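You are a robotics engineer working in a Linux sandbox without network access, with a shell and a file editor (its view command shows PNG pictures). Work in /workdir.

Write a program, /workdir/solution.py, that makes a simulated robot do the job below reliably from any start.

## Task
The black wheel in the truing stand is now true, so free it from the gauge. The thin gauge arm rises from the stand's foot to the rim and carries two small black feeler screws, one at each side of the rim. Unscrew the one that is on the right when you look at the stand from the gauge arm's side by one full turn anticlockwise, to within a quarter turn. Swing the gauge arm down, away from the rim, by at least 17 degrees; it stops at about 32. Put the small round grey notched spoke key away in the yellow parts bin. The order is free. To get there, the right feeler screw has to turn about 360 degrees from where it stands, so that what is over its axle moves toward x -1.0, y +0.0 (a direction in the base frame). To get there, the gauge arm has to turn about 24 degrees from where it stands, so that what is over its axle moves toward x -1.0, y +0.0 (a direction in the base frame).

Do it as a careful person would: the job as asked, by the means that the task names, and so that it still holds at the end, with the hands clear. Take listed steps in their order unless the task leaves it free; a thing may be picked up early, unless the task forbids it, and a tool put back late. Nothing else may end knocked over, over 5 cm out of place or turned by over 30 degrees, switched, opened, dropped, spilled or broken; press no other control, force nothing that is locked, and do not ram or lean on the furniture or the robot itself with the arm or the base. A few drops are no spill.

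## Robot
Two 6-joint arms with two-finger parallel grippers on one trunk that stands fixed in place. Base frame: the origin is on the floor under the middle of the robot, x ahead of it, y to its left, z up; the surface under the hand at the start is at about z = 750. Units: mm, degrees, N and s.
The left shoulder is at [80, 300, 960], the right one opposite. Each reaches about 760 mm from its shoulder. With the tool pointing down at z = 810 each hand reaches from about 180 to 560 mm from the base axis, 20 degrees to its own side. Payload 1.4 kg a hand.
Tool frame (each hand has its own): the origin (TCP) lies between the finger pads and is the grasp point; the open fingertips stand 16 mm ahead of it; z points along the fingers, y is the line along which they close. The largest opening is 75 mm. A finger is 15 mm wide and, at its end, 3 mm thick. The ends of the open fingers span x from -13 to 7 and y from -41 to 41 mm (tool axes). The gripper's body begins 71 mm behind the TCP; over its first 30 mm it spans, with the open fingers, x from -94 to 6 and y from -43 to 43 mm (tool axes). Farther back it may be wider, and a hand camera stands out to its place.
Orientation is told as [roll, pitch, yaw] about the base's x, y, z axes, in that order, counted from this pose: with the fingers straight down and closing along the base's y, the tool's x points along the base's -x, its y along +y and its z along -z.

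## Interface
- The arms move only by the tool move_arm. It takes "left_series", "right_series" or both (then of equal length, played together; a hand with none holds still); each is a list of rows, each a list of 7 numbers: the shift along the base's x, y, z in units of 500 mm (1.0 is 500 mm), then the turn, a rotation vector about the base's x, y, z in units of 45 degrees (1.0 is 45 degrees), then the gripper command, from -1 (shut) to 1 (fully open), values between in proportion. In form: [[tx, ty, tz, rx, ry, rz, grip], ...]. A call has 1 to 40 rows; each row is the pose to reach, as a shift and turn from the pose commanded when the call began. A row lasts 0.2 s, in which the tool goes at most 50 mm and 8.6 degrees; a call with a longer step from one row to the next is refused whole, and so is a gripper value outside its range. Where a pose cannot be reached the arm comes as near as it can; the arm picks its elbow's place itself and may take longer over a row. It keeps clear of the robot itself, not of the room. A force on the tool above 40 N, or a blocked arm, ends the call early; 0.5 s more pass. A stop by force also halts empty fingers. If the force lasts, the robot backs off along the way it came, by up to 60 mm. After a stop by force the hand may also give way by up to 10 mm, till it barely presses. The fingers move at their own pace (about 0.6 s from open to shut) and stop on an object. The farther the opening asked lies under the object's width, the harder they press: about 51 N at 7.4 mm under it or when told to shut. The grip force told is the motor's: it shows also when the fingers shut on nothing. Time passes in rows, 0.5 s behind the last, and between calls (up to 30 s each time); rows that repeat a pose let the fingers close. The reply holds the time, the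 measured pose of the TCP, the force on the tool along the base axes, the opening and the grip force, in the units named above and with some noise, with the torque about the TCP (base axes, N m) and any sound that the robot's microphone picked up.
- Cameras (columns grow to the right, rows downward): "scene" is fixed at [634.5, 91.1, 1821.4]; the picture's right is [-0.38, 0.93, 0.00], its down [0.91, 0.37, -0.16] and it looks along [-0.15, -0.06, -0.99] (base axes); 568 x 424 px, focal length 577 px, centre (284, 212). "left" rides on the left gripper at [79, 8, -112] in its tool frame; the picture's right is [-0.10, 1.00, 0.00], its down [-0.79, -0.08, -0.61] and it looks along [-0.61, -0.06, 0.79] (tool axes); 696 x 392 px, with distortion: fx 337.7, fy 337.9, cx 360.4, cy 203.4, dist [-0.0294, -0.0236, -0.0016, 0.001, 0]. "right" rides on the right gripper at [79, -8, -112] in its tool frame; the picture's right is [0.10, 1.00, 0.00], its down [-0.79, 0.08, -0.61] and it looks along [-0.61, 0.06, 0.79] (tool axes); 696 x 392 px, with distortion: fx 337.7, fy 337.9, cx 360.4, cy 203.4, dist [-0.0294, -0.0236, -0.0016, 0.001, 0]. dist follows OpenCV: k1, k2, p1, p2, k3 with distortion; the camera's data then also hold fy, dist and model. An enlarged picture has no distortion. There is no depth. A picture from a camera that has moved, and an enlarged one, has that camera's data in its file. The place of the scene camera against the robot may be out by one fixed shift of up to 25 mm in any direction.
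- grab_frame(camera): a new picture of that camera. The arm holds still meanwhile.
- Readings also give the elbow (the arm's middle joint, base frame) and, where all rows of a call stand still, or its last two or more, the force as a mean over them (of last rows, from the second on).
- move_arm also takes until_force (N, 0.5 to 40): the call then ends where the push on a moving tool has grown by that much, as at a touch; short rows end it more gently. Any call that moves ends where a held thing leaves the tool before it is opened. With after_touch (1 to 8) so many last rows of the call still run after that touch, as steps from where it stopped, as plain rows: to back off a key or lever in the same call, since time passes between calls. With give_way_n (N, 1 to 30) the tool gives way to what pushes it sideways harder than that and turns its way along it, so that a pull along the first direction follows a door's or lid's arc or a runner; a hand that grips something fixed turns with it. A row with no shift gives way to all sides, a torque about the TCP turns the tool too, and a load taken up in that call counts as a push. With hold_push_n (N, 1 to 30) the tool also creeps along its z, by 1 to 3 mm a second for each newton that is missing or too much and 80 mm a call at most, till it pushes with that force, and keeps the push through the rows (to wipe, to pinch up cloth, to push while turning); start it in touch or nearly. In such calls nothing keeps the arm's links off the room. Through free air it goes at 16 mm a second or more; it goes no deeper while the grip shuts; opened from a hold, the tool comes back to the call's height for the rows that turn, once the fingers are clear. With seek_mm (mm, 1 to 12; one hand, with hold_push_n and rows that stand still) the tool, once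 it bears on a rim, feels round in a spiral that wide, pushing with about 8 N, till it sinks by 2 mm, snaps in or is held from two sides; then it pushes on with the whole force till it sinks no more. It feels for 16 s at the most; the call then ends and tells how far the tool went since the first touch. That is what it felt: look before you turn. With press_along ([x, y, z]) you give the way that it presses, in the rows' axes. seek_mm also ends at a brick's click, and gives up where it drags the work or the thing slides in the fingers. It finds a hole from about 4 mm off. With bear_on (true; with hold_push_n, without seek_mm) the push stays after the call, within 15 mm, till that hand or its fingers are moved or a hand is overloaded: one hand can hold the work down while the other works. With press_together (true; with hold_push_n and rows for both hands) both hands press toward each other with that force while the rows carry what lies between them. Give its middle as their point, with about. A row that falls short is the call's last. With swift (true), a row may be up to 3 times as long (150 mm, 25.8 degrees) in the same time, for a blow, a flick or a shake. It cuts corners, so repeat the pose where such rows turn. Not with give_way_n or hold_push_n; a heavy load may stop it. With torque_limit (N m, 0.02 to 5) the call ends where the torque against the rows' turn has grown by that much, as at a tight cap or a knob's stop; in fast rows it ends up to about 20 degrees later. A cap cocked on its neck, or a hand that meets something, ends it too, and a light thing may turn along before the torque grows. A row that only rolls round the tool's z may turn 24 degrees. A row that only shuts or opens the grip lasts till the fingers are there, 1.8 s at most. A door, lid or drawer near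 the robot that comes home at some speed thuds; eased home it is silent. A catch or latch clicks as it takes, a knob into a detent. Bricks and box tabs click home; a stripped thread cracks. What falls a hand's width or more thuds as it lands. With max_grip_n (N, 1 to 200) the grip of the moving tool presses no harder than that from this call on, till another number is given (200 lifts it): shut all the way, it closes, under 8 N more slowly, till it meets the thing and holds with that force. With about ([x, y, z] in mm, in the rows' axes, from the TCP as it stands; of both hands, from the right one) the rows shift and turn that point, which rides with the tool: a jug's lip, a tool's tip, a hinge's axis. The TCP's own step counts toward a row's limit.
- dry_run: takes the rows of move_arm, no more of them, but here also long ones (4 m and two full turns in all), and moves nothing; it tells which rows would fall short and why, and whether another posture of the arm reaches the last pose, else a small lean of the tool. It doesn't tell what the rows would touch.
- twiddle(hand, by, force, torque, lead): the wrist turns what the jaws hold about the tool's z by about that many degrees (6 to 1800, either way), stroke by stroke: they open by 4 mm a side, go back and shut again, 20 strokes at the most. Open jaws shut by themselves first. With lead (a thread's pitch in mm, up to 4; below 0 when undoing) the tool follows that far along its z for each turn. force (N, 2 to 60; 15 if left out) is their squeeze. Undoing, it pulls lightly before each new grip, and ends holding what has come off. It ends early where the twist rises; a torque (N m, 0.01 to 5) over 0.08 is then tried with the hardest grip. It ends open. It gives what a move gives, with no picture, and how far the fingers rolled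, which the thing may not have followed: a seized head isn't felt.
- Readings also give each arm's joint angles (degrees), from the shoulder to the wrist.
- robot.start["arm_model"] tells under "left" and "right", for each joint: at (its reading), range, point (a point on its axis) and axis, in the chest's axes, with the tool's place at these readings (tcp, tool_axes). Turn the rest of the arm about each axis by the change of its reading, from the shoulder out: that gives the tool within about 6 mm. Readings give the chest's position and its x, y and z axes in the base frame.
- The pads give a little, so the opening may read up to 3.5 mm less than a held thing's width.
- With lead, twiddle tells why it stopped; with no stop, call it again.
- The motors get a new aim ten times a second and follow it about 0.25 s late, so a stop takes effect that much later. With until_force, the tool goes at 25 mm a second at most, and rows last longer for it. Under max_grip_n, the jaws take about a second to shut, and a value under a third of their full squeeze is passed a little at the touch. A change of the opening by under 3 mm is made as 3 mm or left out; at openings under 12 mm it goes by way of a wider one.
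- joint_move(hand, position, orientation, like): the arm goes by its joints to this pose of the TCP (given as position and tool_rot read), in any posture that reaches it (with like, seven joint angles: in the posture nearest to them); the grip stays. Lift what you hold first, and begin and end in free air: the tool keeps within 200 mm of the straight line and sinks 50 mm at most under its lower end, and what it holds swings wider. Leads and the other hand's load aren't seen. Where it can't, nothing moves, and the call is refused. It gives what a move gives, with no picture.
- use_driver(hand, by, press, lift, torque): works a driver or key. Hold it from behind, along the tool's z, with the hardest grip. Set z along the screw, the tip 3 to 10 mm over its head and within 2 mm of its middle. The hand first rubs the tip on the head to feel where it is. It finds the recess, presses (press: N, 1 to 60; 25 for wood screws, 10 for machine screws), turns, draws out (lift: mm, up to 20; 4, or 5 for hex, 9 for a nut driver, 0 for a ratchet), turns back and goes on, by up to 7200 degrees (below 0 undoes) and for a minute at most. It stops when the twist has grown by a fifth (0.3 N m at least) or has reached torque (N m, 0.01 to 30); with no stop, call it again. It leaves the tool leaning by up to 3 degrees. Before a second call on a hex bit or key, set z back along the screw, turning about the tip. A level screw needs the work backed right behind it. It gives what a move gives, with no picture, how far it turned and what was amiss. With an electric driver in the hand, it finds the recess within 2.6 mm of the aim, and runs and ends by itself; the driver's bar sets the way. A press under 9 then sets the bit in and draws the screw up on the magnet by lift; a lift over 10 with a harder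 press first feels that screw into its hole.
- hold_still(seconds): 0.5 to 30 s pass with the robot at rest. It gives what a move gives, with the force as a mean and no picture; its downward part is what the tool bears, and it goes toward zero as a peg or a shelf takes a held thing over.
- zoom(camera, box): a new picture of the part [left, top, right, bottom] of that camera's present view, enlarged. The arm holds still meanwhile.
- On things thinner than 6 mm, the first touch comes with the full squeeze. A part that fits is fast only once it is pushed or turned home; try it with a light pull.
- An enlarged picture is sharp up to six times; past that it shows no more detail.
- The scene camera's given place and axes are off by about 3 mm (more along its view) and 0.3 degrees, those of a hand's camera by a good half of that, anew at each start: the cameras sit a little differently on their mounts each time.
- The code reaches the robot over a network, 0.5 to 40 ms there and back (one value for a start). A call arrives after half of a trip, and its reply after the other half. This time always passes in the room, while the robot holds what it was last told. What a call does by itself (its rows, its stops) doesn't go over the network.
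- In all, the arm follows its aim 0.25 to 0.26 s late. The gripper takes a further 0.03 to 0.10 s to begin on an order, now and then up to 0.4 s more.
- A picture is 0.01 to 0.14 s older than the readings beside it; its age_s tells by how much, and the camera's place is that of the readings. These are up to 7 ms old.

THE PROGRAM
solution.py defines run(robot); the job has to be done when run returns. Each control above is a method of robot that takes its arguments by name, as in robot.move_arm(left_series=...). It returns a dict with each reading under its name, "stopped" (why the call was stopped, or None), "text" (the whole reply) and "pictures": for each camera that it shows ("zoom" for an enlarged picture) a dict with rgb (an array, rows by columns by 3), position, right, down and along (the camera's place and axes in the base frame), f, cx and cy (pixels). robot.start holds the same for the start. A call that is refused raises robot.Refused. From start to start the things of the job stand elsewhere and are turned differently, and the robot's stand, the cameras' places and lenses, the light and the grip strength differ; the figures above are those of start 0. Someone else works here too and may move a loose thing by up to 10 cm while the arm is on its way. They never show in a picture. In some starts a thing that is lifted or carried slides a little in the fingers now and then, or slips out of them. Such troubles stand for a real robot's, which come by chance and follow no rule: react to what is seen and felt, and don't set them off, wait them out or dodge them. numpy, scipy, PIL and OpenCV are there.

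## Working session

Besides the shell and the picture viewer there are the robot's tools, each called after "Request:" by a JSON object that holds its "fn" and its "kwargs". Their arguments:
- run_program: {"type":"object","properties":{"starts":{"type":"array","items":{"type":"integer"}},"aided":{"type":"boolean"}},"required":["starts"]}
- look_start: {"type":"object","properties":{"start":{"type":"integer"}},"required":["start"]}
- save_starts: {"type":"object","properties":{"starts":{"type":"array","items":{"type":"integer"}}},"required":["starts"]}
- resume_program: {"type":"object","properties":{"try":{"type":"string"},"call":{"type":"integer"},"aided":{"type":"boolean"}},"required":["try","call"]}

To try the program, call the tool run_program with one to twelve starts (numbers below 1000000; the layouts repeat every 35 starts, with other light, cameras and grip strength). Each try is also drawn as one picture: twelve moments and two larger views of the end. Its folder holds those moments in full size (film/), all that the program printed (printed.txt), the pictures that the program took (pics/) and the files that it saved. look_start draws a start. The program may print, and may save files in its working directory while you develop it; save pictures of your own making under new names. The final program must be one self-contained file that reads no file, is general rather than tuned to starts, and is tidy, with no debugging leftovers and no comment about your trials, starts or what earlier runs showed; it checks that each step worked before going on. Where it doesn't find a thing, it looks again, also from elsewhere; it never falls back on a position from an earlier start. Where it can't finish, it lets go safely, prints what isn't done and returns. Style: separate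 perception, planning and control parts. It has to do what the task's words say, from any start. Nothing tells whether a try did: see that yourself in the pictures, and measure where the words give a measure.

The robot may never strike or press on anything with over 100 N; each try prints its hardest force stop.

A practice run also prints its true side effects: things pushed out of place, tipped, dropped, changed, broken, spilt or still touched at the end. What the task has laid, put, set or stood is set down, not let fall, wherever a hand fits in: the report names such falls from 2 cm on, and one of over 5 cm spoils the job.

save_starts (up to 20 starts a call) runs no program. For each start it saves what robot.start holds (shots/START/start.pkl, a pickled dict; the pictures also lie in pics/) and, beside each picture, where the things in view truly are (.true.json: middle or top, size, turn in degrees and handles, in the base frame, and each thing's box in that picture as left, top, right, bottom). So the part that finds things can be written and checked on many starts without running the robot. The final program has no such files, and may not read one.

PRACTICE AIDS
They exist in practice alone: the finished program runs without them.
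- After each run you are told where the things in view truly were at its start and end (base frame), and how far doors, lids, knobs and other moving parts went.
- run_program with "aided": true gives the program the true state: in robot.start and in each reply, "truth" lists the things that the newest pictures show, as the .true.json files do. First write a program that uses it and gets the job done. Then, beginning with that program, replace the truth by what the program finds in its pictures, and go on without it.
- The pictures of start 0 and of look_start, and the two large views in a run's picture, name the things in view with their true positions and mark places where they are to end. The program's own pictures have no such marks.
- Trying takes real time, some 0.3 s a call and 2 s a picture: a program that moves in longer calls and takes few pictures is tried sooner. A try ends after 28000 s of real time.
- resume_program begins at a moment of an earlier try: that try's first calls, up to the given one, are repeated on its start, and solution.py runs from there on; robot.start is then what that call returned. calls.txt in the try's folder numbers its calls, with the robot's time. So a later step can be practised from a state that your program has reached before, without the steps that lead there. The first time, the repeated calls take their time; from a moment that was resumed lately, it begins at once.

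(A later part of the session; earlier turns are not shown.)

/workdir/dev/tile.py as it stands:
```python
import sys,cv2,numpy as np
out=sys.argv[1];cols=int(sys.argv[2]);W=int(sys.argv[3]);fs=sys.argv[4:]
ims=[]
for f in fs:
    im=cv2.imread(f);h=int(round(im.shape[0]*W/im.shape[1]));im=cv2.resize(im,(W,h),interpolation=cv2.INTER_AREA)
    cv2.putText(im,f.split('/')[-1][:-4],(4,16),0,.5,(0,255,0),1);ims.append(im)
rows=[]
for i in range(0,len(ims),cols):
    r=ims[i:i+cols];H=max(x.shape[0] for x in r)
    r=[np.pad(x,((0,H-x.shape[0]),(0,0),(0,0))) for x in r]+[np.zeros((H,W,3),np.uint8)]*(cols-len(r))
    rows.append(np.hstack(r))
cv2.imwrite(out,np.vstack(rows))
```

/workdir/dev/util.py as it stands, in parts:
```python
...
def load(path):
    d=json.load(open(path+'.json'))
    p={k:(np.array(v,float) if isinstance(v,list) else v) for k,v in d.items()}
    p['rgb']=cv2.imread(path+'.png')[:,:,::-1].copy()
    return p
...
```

Request:
{"fn": "run_program", "kwargs": {"starts": [2,4,7,20,22,31], "aided": true}}

```text
start 2: the program ran to its end; ended at 45 s after 42 calls; force stops 0; side effects: none; picture: runs/007_start2/film.png
truly, at the start (base frame, mm): right feeler screw middle [545.0, 394.0, 1020.0], turned to -0.0 degrees (shut 2160.0, open -1440.0); gauge arm middle [554.0, 488.0, 916.0], turned to 0.5 degrees (shut 0.0, open 32.0); round spoke key middle [250.0, 393.0, 753.0], turned 67.0 degrees; yellow parts bin middle [243.0, 595.0, 813.0], turned -51.0 degrees; axle washer middle [251.0, 586.0, 756.0], turned -51.0 degrees; axle washer middle [263.0, 626.0, 756.0], turned -51.0 degrees; axle washer middle [302.0, 603.0, 756.0], turned -51.0 degrees; narrow clear bag middle [472.0, 580.0, 772.0]; left feeler screw middle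 [478.0, 460.0, 1025.0], turned to 0.0 degrees (shut 2160.0, open -1440.0); purple hanger packet middle [422.0, 847.0, 758.0], turned -129.0 degrees; left handwheel middle [541.0, 669.0, 1106.0], turned to 0.0 degrees (shut 540.0, open -5400.0); truing stand middle [641.0, 589.0, 937.0], turned -45.0 degrees
truly, at the end (base frame, mm): right feeler screw middle [545.0, 394.0, 1020.0], turned to -0.0 degrees (shut 2160.0, open -1440.0); gauge arm middle [554.0, 488.0, 916.0], turned to 0.5 degrees (shut 0.0, open 32.0); yellow parts bin middle [244.0, 595.0, 812.0], turned -51.0 degrees; right feeler tip middle [528.0, 410.0, 1021.0], slid to -0.0 (shut 6.0, open -4.0); spoke nipple middle [524.0, 438.0, 1019.0], turned to -40.0 degrees (shut 720.0, open -900.0); left feeler screw middle [478.0, 460.0, 1025.0], turned to 0.0 degrees (shut 2160.0, open -1440.0); spoke nipple middle [536.0, 457.0, 981.0], turned to -15.0 degrees (shut 720.0, open -900.0); spoke nipple middle [558.0, 476.0, 950.0], turned to -190.0 degrees (shut 720.0, open -900.0); spoke nipple middle [581.0, 505.0, 926.0], turned to -55.0 degrees (shut 720.0, open -900.0); right axle cup middle [705.0, 506.0, 1095.0], slid to -0.0 (shut 12.0, open -18.0); black bicycle wheel axle middle [650.0, 561.0, 1098.0], turned to 0.9 degrees (shut 0.0, open 360.0); wheel hub middle [650.0, 561.0, 1098.0], turned to 0.4 degrees (shut 0.0, open 4.0); black bicycle wheel middle [650.0, 561.0, 1098.0], turned 135.0 degrees; right handwheel middle [748.0, 464.0, 1092.0], turned to -0.0 degrees (shut 2160.0, open -3240.0); left handwheel middle [541.0, 669.0, 1106.0], turned to 0.0 degrees (shut 540.0, open -5400.0); narrow clear bag middle [472.0, 580.0, 772.0]
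truly, parts that move: right feeler screw turns from 2160 (shut) to -1440 (open) degrees: -0 at the start, -0 to -0 on the way, -0 at the end; gauge arm turns from 0 (shut) to 32 (open) degrees: 0.5 at the start, 0.5 to 0.5 on the way, 0.5 at the end; left feeler screw turns from 2160 (shut) to -1440 (open) degrees: 0 at the start, 0 to 0 on the way, 0 at the end; left handwheel turns from 540 (shut) to -5400 (open) degrees: 0 at the start, 0 to 0 on the way, 0 at the end; left feeler tip slides from 6 (shut) to -4 (open) mm: 0 at the start, 0 to 0 on the way, 0 at the end; black bicycle wheel axle turns from 0 (shut) to 360 (open) degrees: 0.9 at the start, 0.9 to 0.9 on the way, 0.9 at the end; wheel hub turns from 0 (shut) to 4 (open) degrees: 0.4 at the start, 0.4 to 0.4 on the way, 0.4 at the end; right handwheel turns from 2160 (shut) to -3240 (open) degrees: -0 at the start, -0 to -0 on the way, -0 at the end

start 4: the program ran to its end; ended at 46 s after 42 calls; force stops 0; side effects: none; picture: runs/007_start4/film.png
truly, at the start (base frame, mm): right feeler screw middle [664.0, -57.0, 1020.0], turned to -0.0 degrees (shut 2160.0, open -1440.0); gauge arm middle [737.0, 3.0, 916.0], turned to 0.5 degrees (shut 0.0, open 32.0); round spoke key middle [556.0, 140.0, 753.0], turned 83.0 degrees; yellow parts bin middle [651.0, 309.0, 812.0], turned -2.0 degrees; axle washer middle [618.0, 375.0, 755.0], turned -2.0 degrees; axle washer middle [640.0, 344.0, 755.0], turned -2.0 degrees; axle washer middle [663.0, 309.0, 755.0], turned -2.0 degrees; axle washer middle [682.0, 358.0, 755.0], turned -2.0 degrees; left feeler screw middle [663.0, 37.0, 1025.0], turned to 0.0 degrees (shut 2160.0, open -1440.0); narrow clear bag middle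 [744.0, 126.0, 772.0]; thick cardboard core middle [799.0, -260.0, 787.0], turned -90.0 degrees; spoke nipple middle [702.0, -6.0, 981.0], turned to -15.0 degrees (shut 720.0, open -900.0); spoke nipple middle [732.0, -8.0, 950.0], turned to -190.0 degrees (shut 720.0, open -900.0)
truly, at the end (base frame, mm): right feeler screw middle [664.0, -57.0, 1020.0], turned to -0.0 degrees (shut 2160.0, open -1440.0); gauge arm middle [737.0, 3.0, 916.0], turned to 0.5 degrees (shut 0.0, open 32.0); round spoke key middle [556.0, 140.0, 753.0], turned 83.0 degrees; yellow parts bin middle [651.0, 309.0, 812.0], turned -2.0 degrees; right feeler tip middle [664.0, -33.0, 1021.0], slid to -0.0 (shut 6.0, open -4.0); spoke nipple middle [666.0, -9.0, 1060.0], turned to -220.0 degrees (shut 720.0, open -900.0); spoke nipple middle [680.0, -11.0, 1019.0], turned to -40.0 degrees (shut 720.0, open -900.0); spoke nipple middle [663.0, -14.0, 1103.0], turned to -75.0 degrees (shut 720.0, open -900.0); left feeler tip middle [663.0, 14.0, 1024.0], slid to 0.0 (shut 6.0, open -4.0); spoke nipple middle [702.0, -6.0, 981.0], turned to -15.0 degrees (shut 720.0, open -900.0); spoke nipple middle [669.0, -13.0, 1146.0], turned to -20.0 degrees (shut 720.0, open -900.0); left feeler screw middle [663.0, 37.0, 1025.0], turned to 0.0 degrees (shut 2160.0, open -1440.0); spoke nipple middle [732.0, -8.0, 950.0], turned to -190.0 degrees (shut 720.0, open -900.0); spoke nipple middle [684.0, -18.0, 1186.0], turned to -270.0 degrees (shut 720.0, open -900.0); spoke nipple middle [768.0, -4.0, 926.0], turned to -55.0 degrees (shut 720.0, open -900.0); spoke nipple middle [708.0, -16.0, 1223.0], turned to -60.0 degrees (shut 720.0, open -900.0)
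truly, parts that move: right feeler screw turns from 2160 (shut) to -1440 (open) degrees: -0 at the start, -0 to -0 on the way, -0 at the end; gauge arm turns from 0 (shut) to 32 (open) degrees: 0.5 at the start, 0.5 to 0.5 on the way, 0.5 at the end; left feeler screw turns from 2160 (shut) to -1440 (open) degrees: 0 at the start, 0 to 0 on the way, 0 at the end; spoke nipple turns from 720 (shut) to -900 (open) degrees: -15 at the start, -15 to -15 on the way, -15 at the end; spoke nipple turns from 720 (shut) to -900 (open) degrees: -190 at the start, -190 to -190 on the way, -190 at the end; right handwheel turns from 2160 (shut) to -3240 (open) degrees: -0 at the start, -0 to -0 on the way, -0 at the end; right axle cup slides from 12 (shut) to -18 (open) mm: -0 at the start, -0 to -0 on the way, -0 at the end; spoke nipple turns from 720 (shut) to -900 (open) degrees: -35 at the start, -35 to -35 on the way, -35 at the end

start 7: the program ran to its end; ended at 46 s after 42 calls; force stops 0; side effects: none; picture: runs/007_start7/film.png
truly, at the start (base frame, mm): right feeler screw middle [614.0, -7.0, 1020.0], turned to -0.0 degrees (shut 2160.0, open -1440.0); gauge arm middle [687.0, 53.0, 916.0], turned to 0.5 degrees (shut 0.0, open 32.0); round spoke key middle [419.0, 144.0, 753.0], turned -142.0 degrees; yellow parts bin middle [556.0, 321.0, 812.0], turned -83.0 degrees; axle washer middle [557.0, 309.0, 755.0], turned -83.0 degrees; axle washer middle [589.0, 337.0, 755.0], turned -83.0 degrees; axle washer middle [609.0, 297.0, 755.0], turned -83.0 degrees; axle washer middle [617.0, 363.0, 755.0], turned -83.0 degrees; left feeler screw middle [613.0, 87.0, 1025.0], turned to 0.0 degrees (shut 2160.0, open -1440.0); narrow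 clear bag middle [694.0, 176.0, 772.0]; spoke nipple middle [652.0, 44.0, 981.0], turned to -15.0 degrees (shut 720.0, open -900.0); thick cardboard core middle [749.0, -210.0, 787.0], turned -90.0 degrees; spoke nipple middle [682.0, 42.0, 950.0], turned to -190.0 degrees (shut 720.0, open -900.0)
truly, at the end (base frame, mm): right feeler screw middle [614.0, -7.0, 1020.0], turned to -0.0 degrees (shut 2160.0, open -1440.0); gauge arm middle [687.0, 53.0, 916.0], turned to 0.5 degrees (shut 0.0, open 32.0); round spoke key middle [419.0, 144.0, 753.0], turned -142.0 degrees; yellow parts bin middle [556.0, 321.0, 812.0], turned -83.0 degrees; right feeler tip middle [614.0, 17.0, 1021.0], slid to -0.0 (shut 6.0, open -4.0); spoke nipple middle [616.0, 41.0, 1060.0], turned to -220.0 degrees (shut 720.0, open -900.0); spoke nipple middle [630.0, 39.0, 1019.0], turned to -40.0 degrees (shut 720.0, open -900.0); spoke nipple middle [613.0, 36.0, 1103.0], turned to -75.0 degrees (shut 720.0, open -900.0); spoke nipple middle [652.0, 44.0, 981.0], turned to -15.0 degrees (shut 720.0, open -900.0); left feeler screw middle [613.0, 87.0, 1025.0], turned to 0.0 degrees (shut 2160.0, open -1440.0); spoke nipple middle [619.0, 37.0, 1146.0], turned to -20.0 degrees (shut 720.0, open -900.0); spoke nipple middle [682.0, 42.0, 950.0], turned to -190.0 degrees (shut 720.0, open -900.0); spoke nipple middle [634.0, 32.0, 1186.0], turned to -270.0 degrees (shut 720.0, open -900.0); spoke nipple middle [718.0, 46.0, 926.0], turned to -55.0 degrees (shut 720.0, open -900.0); spoke nipple middle [658.0, 34.0, 1223.0], turned to -60.0 degrees (shut 720.0, open -900.0); spoke nipple middle [758.0, 43.0, 911.0], turned to -30.0 degrees (shut 720.0, open -900.0)
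truly, parts that move: right feeler screw turns from 2160 (shut) to -1440 (open) degrees: -0 at the start, -0 to -0 on the way, -0 at the end; gauge arm turns from 0 (shut) to 32 (open) degrees: 0.5 at the start, 0.5 to 0.5 on the way, 0.5 at the end; left feeler screw turns from 2160 (shut) to -1440 (open) degrees: 0 at the start, 0 to 0 on the way, 0 at the end; spoke nipple turns from 720 (shut) to -900 (open) degrees: -15 at the start, -15 to -15 on the way, -15 at the end; spoke nipple turns from 720 (shut) to -900 (open) degrees: -190 at the start, -190 to -190 on the way, -190 at the end; left handwheel turns from 540 (shut) to -5400 (open) degrees: 0 at the start, 0 to 0 on the way, 0 at the end; spoke nipple turns from 720 (shut) to -900 (open) degrees: -15 at the start, -15 to -15 on the way, -15 at the end; right handwheel turns from 2160 (shut) to -3240 (open) degrees: -0 at the start, -0 to -0 on the way, -0 at the end

start 20: the program ran to its end; ended at 46 s after 42 calls; force stops 0; side effects: none; picture: runs/007_start20/film.png
truly, at the start (base frame, mm): right feeler screw middle [614.0, -57.0, 1020.0], turned to -0.0 degrees (shut 2160.0, open -1440.0); gauge arm middle [687.0, 3.0, 916.0], turned to 0.5 degrees (shut 0.0, open 32.0); round spoke key middle [555.0, 145.0, 753.0], turned 21.0 degrees; yellow parts bin middle [570.0, 293.0, 812.0], turned -82.0 degrees; axle washer middle [572.0, 281.0, 755.0], turned -82.0 degrees; axle washer middle [603.0, 310.0, 755.0], turned -82.0 degrees; axle washer middle [624.0, 270.0, 755.0], turned -82.0 degrees; axle washer middle [630.0, 336.0, 755.0], turned -82.0 degrees; narrow clear bag middle [694.0, 126.0, 772.0]; thick cardboard core middle [749.0, -260.0, 787.0], turned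 -90.0 degrees; left feeler screw middle [613.0, 37.0, 1025.0], turned to 0.0 degrees (shut 2160.0, open -1440.0)
truly, at the end (base frame, mm): right feeler screw middle [614.0, -57.0, 1020.0], turned to -0.0 degrees (shut 2160.0, open -1440.0); gauge arm middle [687.0, 3.0, 916.0], turned to 0.5 degrees (shut 0.0, open 32.0); round spoke key middle [555.0, 145.0, 753.0], turned 21.0 degrees; yellow parts bin middle [570.0, 293.0, 812.0], turned -82.0 degrees; right feeler tip middle [614.0, -33.0, 1021.0], slid to -0.0 (shut 6.0, open -4.0); spoke nipple middle [616.0, -9.0, 1060.0], turned to -220.0 degrees (shut 720.0, open -900.0); spoke nipple middle [630.0, -11.0, 1019.0], turned to -40.0 degrees (shut 720.0, open -900.0); spoke nipple middle [613.0, -14.0, 1103.0], turned to -75.0 degrees (shut 720.0, open -900.0); spoke nipple middle [652.0, -6.0, 981.0], turned to -15.0 degrees (shut 720.0, open -900.0); left feeler screw middle [613.0, 37.0, 1025.0], turned to 0.0 degrees (shut 2160.0, open -1440.0); spoke nipple middle [619.0, -13.0, 1146.0], turned to -20.0 degrees (shut 720.0, open -900.0); spoke nipple middle [682.0, -8.0, 950.0], turned to -190.0 degrees (shut 720.0, open -900.0); spoke nipple middle [634.0, -18.0, 1186.0], turned to -270.0 degrees (shut 720.0, open -900.0); spoke nipple middle [718.0, -4.0, 926.0], turned to -55.0 degrees (shut 720.0, open -900.0); spoke nipple middle [658.0, -16.0, 1223.0], turned to -60.0 degrees (shut 720.0, open -900.0); spoke nipple middle [758.0, -7.0, 911.0], turned to -30.0 degrees (shut 720.0, open -900.0)
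truly, parts that move: right feeler screw turns from 2160 (shut) to -1440 (open) degrees: -0 at the start, -0 to -0 on the way, -0 at the end; gauge arm turns from 0 (shut) to 32 (open) degrees: 0.5 at the start, 0.5 to 0.5 on the way, 0.5 at the end; left feeler screw turns from 2160 (shut) to -1440 (open) degrees: 0 at the start, 0 to 0 on the way, 0 at the end; left handwheel turns from 540 (shut) to -5400 (open) degrees: 0 at the start, 0 to 0 on the way, 0 at the end; spoke nipple turns from 720 (shut) to -900 (open) degrees: -60 at the start, -60 to -60 on the way, -60 at the end; spoke nipple turns from 720 (shut) to -900 (open) degrees: -60 at the start, -60 to -60 on the way, -60 at the end; spoke nipple turns from 720 (shut) to -900 (open) degrees: -360 at the start, -360 to -360 on the way, -360 at the end; wheel hub turns from 0 (shut) to 4 (open) degrees: 0.4 at the start, 0.4 to 0.4 on the way, 0.4 at the end

start 22: the program ran to its end; ended at 46 s after 42 calls; force stops 0; side effects: none; picture: runs/007_start22/film.png
truly, at the start (base frame, mm): right feeler screw middle [664.0, -7.0, 1020.0], turned to -0.0 degrees (shut 2160.0, open -1440.0); gauge arm middle [737.0, 53.0, 916.0], turned to 0.5 degrees (shut 0.0, open 32.0); round spoke key middle [472.0, 197.0, 753.0], turned -125.0 degrees; yellow parts bin middle [600.0, 346.0, 812.0], turned 108.0 degrees; axle washer middle [549.0, 293.0, 755.0], turned 108.0 degrees; axle washer middle [543.0, 359.0, 755.0], turned 108.0 degrees; axle washer middle [570.0, 324.0, 755.0], turned 108.0 degrees; axle washer middle [596.0, 357.0, 755.0], turned 108.0 degrees; left feeler screw middle [663.0, 87.0, 1025.0], turned to 0.0 degrees (shut 2160.0, open -1440.0); narrow clear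 bag middle [744.0, 176.0, 772.0]; spoke nipple middle [680.0, 39.0, 1019.0], turned to -40.0 degrees (shut 720.0, open -900.0); spoke nipple middle [702.0, 44.0, 981.0], turned to -15.0 degrees (shut 720.0, open -900.0); thick cardboard core middle [799.0, -210.0, 787.0], turned -90.0 degrees
truly, at the end (base frame, mm): right feeler screw middle [664.0, -7.0, 1020.0], turned to -0.0 degrees (shut 2160.0, open -1440.0); gauge arm middle [737.0, 53.0, 916.0], turned to 0.5 degrees (shut 0.0, open 32.0); round spoke key middle [472.0, 197.0, 753.0], turned -125.0 degrees; yellow parts bin middle [600.0, 346.0, 812.0], turned 108.0 degrees; right feeler tip middle [664.0, 17.0, 1021.0], slid to -0.0 (shut 6.0, open -4.0); spoke nipple middle [666.0, 41.0, 1060.0], turned to -220.0 degrees (shut 720.0, open -900.0); spoke nipple middle [680.0, 39.0, 1019.0], turned to -40.0 degrees (shut 720.0, open -900.0); spoke nipple middle [663.0, 36.0, 1103.0], turned to -75.0 degrees (shut 720.0, open -900.0); spoke nipple middle [702.0, 44.0, 981.0], turned to -15.0 degrees (shut 720.0, open -900.0); left feeler screw middle [663.0, 87.0, 1025.0], turned to 0.0 degrees (shut 2160.0, open -1440.0); spoke nipple middle [669.0, 37.0, 1146.0], turned to -20.0 degrees (shut 720.0, open -900.0); spoke nipple middle [732.0, 42.0, 950.0], turned to -190.0 degrees (shut 720.0, open -900.0); spoke nipple middle [684.0, 32.0, 1186.0], turned to -270.0 degrees (shut 720.0, open -900.0); spoke nipple middle [768.0, 46.0, 926.0], turned to -55.0 degrees (shut 720.0, open -900.0); spoke nipple middle [708.0, 34.0, 1223.0], turned to -60.0 degrees (shut 720.0, open -900.0); right handwheel middle [857.0, -101.0, 1092.0], turned to -0.0 degrees (shut 2160.0, open -3240.0)
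truly, parts that move: right feeler screw turns from 2160 (shut) to -1440 (open) degrees: -0 at the start, -0 to -0 on the way, -0 at the end; gauge arm turns from 0 (shut) to 32 (open) degrees: 0.5 at the start, 0.5 to 0.5 on the way, 0.5 at the end; left feeler screw turns from 2160 (shut) to -1440 (open) degrees: 0 at the start, 0 to 0 on the way, 0 at the end; spoke nipple turns from 720 (shut) to -900 (open) degrees: -40 at the start, -40 to -40 on the way, -40 at the end; spoke nipple turns from 720 (shut) to -900 (open) degrees: -15 at the start, -15 to -15 on the way, -15 at the end; spoke nipple turns from 720 (shut) to -900 (open) degrees: -40 at the start, -40 to -40 on the way, -40 at the end; right handwheel turns from 2160 (shut) to -3240 (open) degrees: -0 at the start, -0 to -0 on the way, -0 at the end; right axle cup slides from 12 (shut) to -18 (open) mm: -0 at the start, -0 to -0 on the way, -0 at the end

start 31: the program ran to its end; ended at 46 s after 42 calls; force stops 0; side effects: none; picture: runs/007_start31/film.png
truly, at the start (base frame, mm): right feeler screw middle [664.0, -57.0, 1020.0], turned to -0.0 degrees (shut 2160.0, open -1440.0); gauge arm middle [737.0, 3.0, 916.0], turned to 0.5 degrees (shut 0.0, open 32.0); round spoke key middle [470.0, 139.0, 753.0], turned -172.0 degrees; yellow parts bin middle [548.0, 273.0, 812.0], turned 97.0 degrees; axle washer middle [495.0, 297.0, 755.0], turned 97.0 degrees; axle washer middle [488.0, 231.0, 755.0], turned 97.0 degrees; axle washer middle [515.0, 257.0, 755.0], turned 97.0 degrees; axle washer middle [547.0, 285.0, 755.0], turned 97.0 degrees; left feeler screw middle [663.0, 37.0, 1025.0], turned to 0.0 degrees (shut 2160.0, open -1440.0); narrow clear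 bag middle [744.0, 126.0, 772.0]; thick cardboard core middle [799.0, -260.0, 787.0], turned -90.0 degrees; spoke nipple middle [702.0, -6.0, 981.0], turned to -15.0 degrees (shut 720.0, open -900.0)
truly, at the end (base frame, mm): right feeler screw middle [664.0, -57.0, 1020.0], turned to -0.0 degrees (shut 2160.0, open -1440.0); gauge arm middle [737.0, 3.0, 916.0], turned to 0.5 degrees (shut 0.0, open 32.0); round spoke key middle [470.0, 139.0, 753.0], turned -172.0 degrees; yellow parts bin middle [548.0, 273.0, 812.0], turned 97.0 degrees; right feeler tip middle [664.0, -33.0, 1021.0], slid to -0.0 (shut 6.0, open -4.0); spoke nipple middle [666.0, -9.0, 1060.0], turned to -220.0 degrees (shut 720.0, open -900.0); spoke nipple middle [680.0, -11.0, 1019.0], turned to -40.0 degrees (shut 720.0, open -900.0); spoke nipple middle [663.0, -14.0, 1103.0], turned to -75.0 degrees (shut 720.0, open -900.0); left feeler tip middle [663.0, 14.0, 1024.0], slid to 0.0 (shut 6.0, open -4.0); spoke nipple middle [702.0, -6.0, 981.0], turned to -15.0 degrees (shut 720.0, open -900.0); spoke nipple middle [669.0, -13.0, 1146.0], turned to -20.0 degrees (shut 720.0, open -900.0); left feeler screw middle [663.0, 37.0, 1025.0], turned to 0.0 degrees (shut 2160.0, open -1440.0); spoke nipple middle [732.0, -8.0, 950.0], turned to -190.0 degrees (shut 720.0, open -900.0); spoke nipple middle [684.0, -18.0, 1186.0], turned to -270.0 degrees (shut 720.0, open -900.0); spoke nipple middle [768.0, -4.0, 926.0], turned to -55.0 degrees (shut 720.0, open -900.0); spoke nipple middle [708.0, -16.0, 1223.0], turned to -60.0 degrees (shut 720.0, open -900.0)
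truly, parts that move: right feeler screw turns from 2160 (shut) to -1440 (open) degrees: -0 at the start, -0 to -0 on the way, -0 at the end; gauge arm turns from 0 (shut) to 32 (open) degrees: 0.5 at the start, 0.5 to 0.5 on the way, 0.5 at the end; left feeler screw turns from 2160 (shut) to -1440 (open) degrees: 0 at the start, 0 to 0 on the way, 0 at the end; spoke nipple turns from 720 (shut) to -900 (open) degrees: -15 at the start, -15 to -15 on the way, -15 at the end; spoke nipple turns from 720 (shut) to -900 (open) degrees: -15 at the start, -15 to -15 on the way, -15 at the end; spoke nipple turns from 720 (shut) to -900 (open) degrees: -60 at the start, -60 to -60 on the way, -60 at the end; spoke nipple turns from 720 (shut) to -900 (open) degrees: -360 at the start, -360 to -360 on the way, -360 at the end; left handwheel turns from 540 (shut) to -5400 (open) degrees: 0 at the start, 0 to 0 on the way, 0 at the end
```

```bash
cd /workdir/dev; python3 - <<'E'
import pickle,numpy as np
np.set_printoptions(precision=2,suppress=True,linewidth=170)
L=pickle.load(open('/workdir/runs/007_start4/fric.pkl','rb'))
for d,q,F,t in L: print(d,q,F)
for s in [2,4,7,20,22,31]:
    L=pickle.load(open(f'/workdir/runs/007_start{s}/fric.pkl','rb'))
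    up=(L[0][1]-3+L[3][1])/2;dn=(L[1][1]+L[2][1]+3)/2
    print(s,'half band',(dn-up)/2,'bias',(dn+up)/2)
E
ls ../runs/007_start4/pics | grep png | tr '\n' ' '
```

```text
3 [2.97 2.45 2.47 3.06 2.97 2.93] [ 0.6 -0.8  3.8]
0 [0.32 0.77 0.64 0.32 0.47 0.33] [ 0.2  0.5 -1.3]
-3 [-2.69 -2.29 -2.67 -2.82 -2.8  -2.62] [-2.9  0.3 -1. ]
0 [-0.15 -1.01  0.   -0.59 -0.13 -0.29] [1.7 0.7 1. ]
-0.3 [-0.31 -1.01  0.08 -0.53 -0.2  -0.39] [-1.8 -1.   0.2]
-0.6 [-0.49 -1.05  0.01 -0.55 -0.24 -0.52] [-1.1  0.4 -0.2]
-0.9 [-0.89 -1.01 -0.15 -0.83 -0.97 -0.54] [-4.2  0.7 -0.1]
-1.2 [-1.03 -1.04 -0.47 -0.87 -0.99 -1.09] [-3.   0.3 -1.4]
-1.5 [-1.31 -1.08 -0.86 -1.2  -1.26 -1.3 ] [-1.4  1.4 -2.6]
-1.8 [-1.57 -1.04 -0.97 -1.92 -1.41 -1.39] [ 0.1  0.8 -2.8]
-2.1 [-1.84 -1.4  -1.1  -2.22 -1.58 -1.56] [ 1.1  0.8 -2.8]
-1.8 [-1.82 -1.39 -1.09 -2.2  -1.86 -1.61] [-1.2 -0.5 -0.8]
-1.5 [-1.59 -1.4  -1.04 -1.86 -1.67 -1.56] [0.4 0.1 0.1]
-1.2 [-1.5  -1.36 -1.03 -1.66 -1.55 -1.11] [ 0.  -1.1  0.5]
-0.9 [-1.06 -1.37 -0.93 -1.26 -1.18 -1.01] [-0.9 -0.2  0.6]
-0.6 [-0.78 -1.26 -0.77 -1.29 -1.08 -0.56] [-0.1 -0.1  2.2]
-0.3 [-0.48 -1.08 -0.42 -0.45 -0.37 -0.59] [-1.6 -0.1  1.7]
0 [-0.21 -0.58 -0.15 -0.51 -0.09 -0.03] [-0.6 -0.9  1.4]
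0.3 [ 0.09 -0.33  0.02  0.07  0.14  0.05] [-0.9 -1.1  2.1]
0.3 [ 0.11 -0.33  0.01  0.21  0.14  0.07] [-1.5 -0.7  1.4]
0.3 [ 0.15 -0.32  0.1   0.1   0.18  0.08] [-0.2 -0.6  1.8]
0.3 [ 0.17 -0.29  0.13  0.04  0.2   0.09] [-1.1 -0.6  0.9]
2 half band [0.18 0.71 0.21 0.25 0.33 0.27] bias [ 0.06 -0.01 -0.03  0.32 -0.07  0.05]
4 half band [0.21 0.76 0.37 0.26 0.21 0.27] bias [ 0.11 -0.02  0.11 -0.01  0.13  0.09]
7 half band [0.1  0.62 0.41 0.42 0.16 0.24] bias [-0.22  0.36 -0.13 -0.26 -0.22 -0.17]
20 half band [0.19 0.74 0.55 0.26 0.19 0.32] bias [-0.    0.    0.05  0.04  0.1  -0.03]
22 half band [0.06 0.77 0.32 0.63 0.22 0.07] bias [-0.06  0.19 -0.26 -0.01 -0.12 -0.09]
31 half band [0.13 0.78 0.54 0.51 0.23 0.34] bias [-0.2   0.04  0.21 -0.03 -0.15 -0.12]
000_left.png 000_right.png 000_scene.png 006_scene.png 007_zoom.png 008_zoom.png 009_zoom.png 010_zoom.png 014_zoom.png 015_zoom.png 017_zoom.png 018_zoom.png 020_zoom.png 021_zoom.png 
```

```bash
cd /workdir; python3 dev/tile.py dev/t.png 4 400 runs/007_start{2,4,7,20,22,31}/pics/0{09,10}_zoom.png
```

```text
(no output)
```

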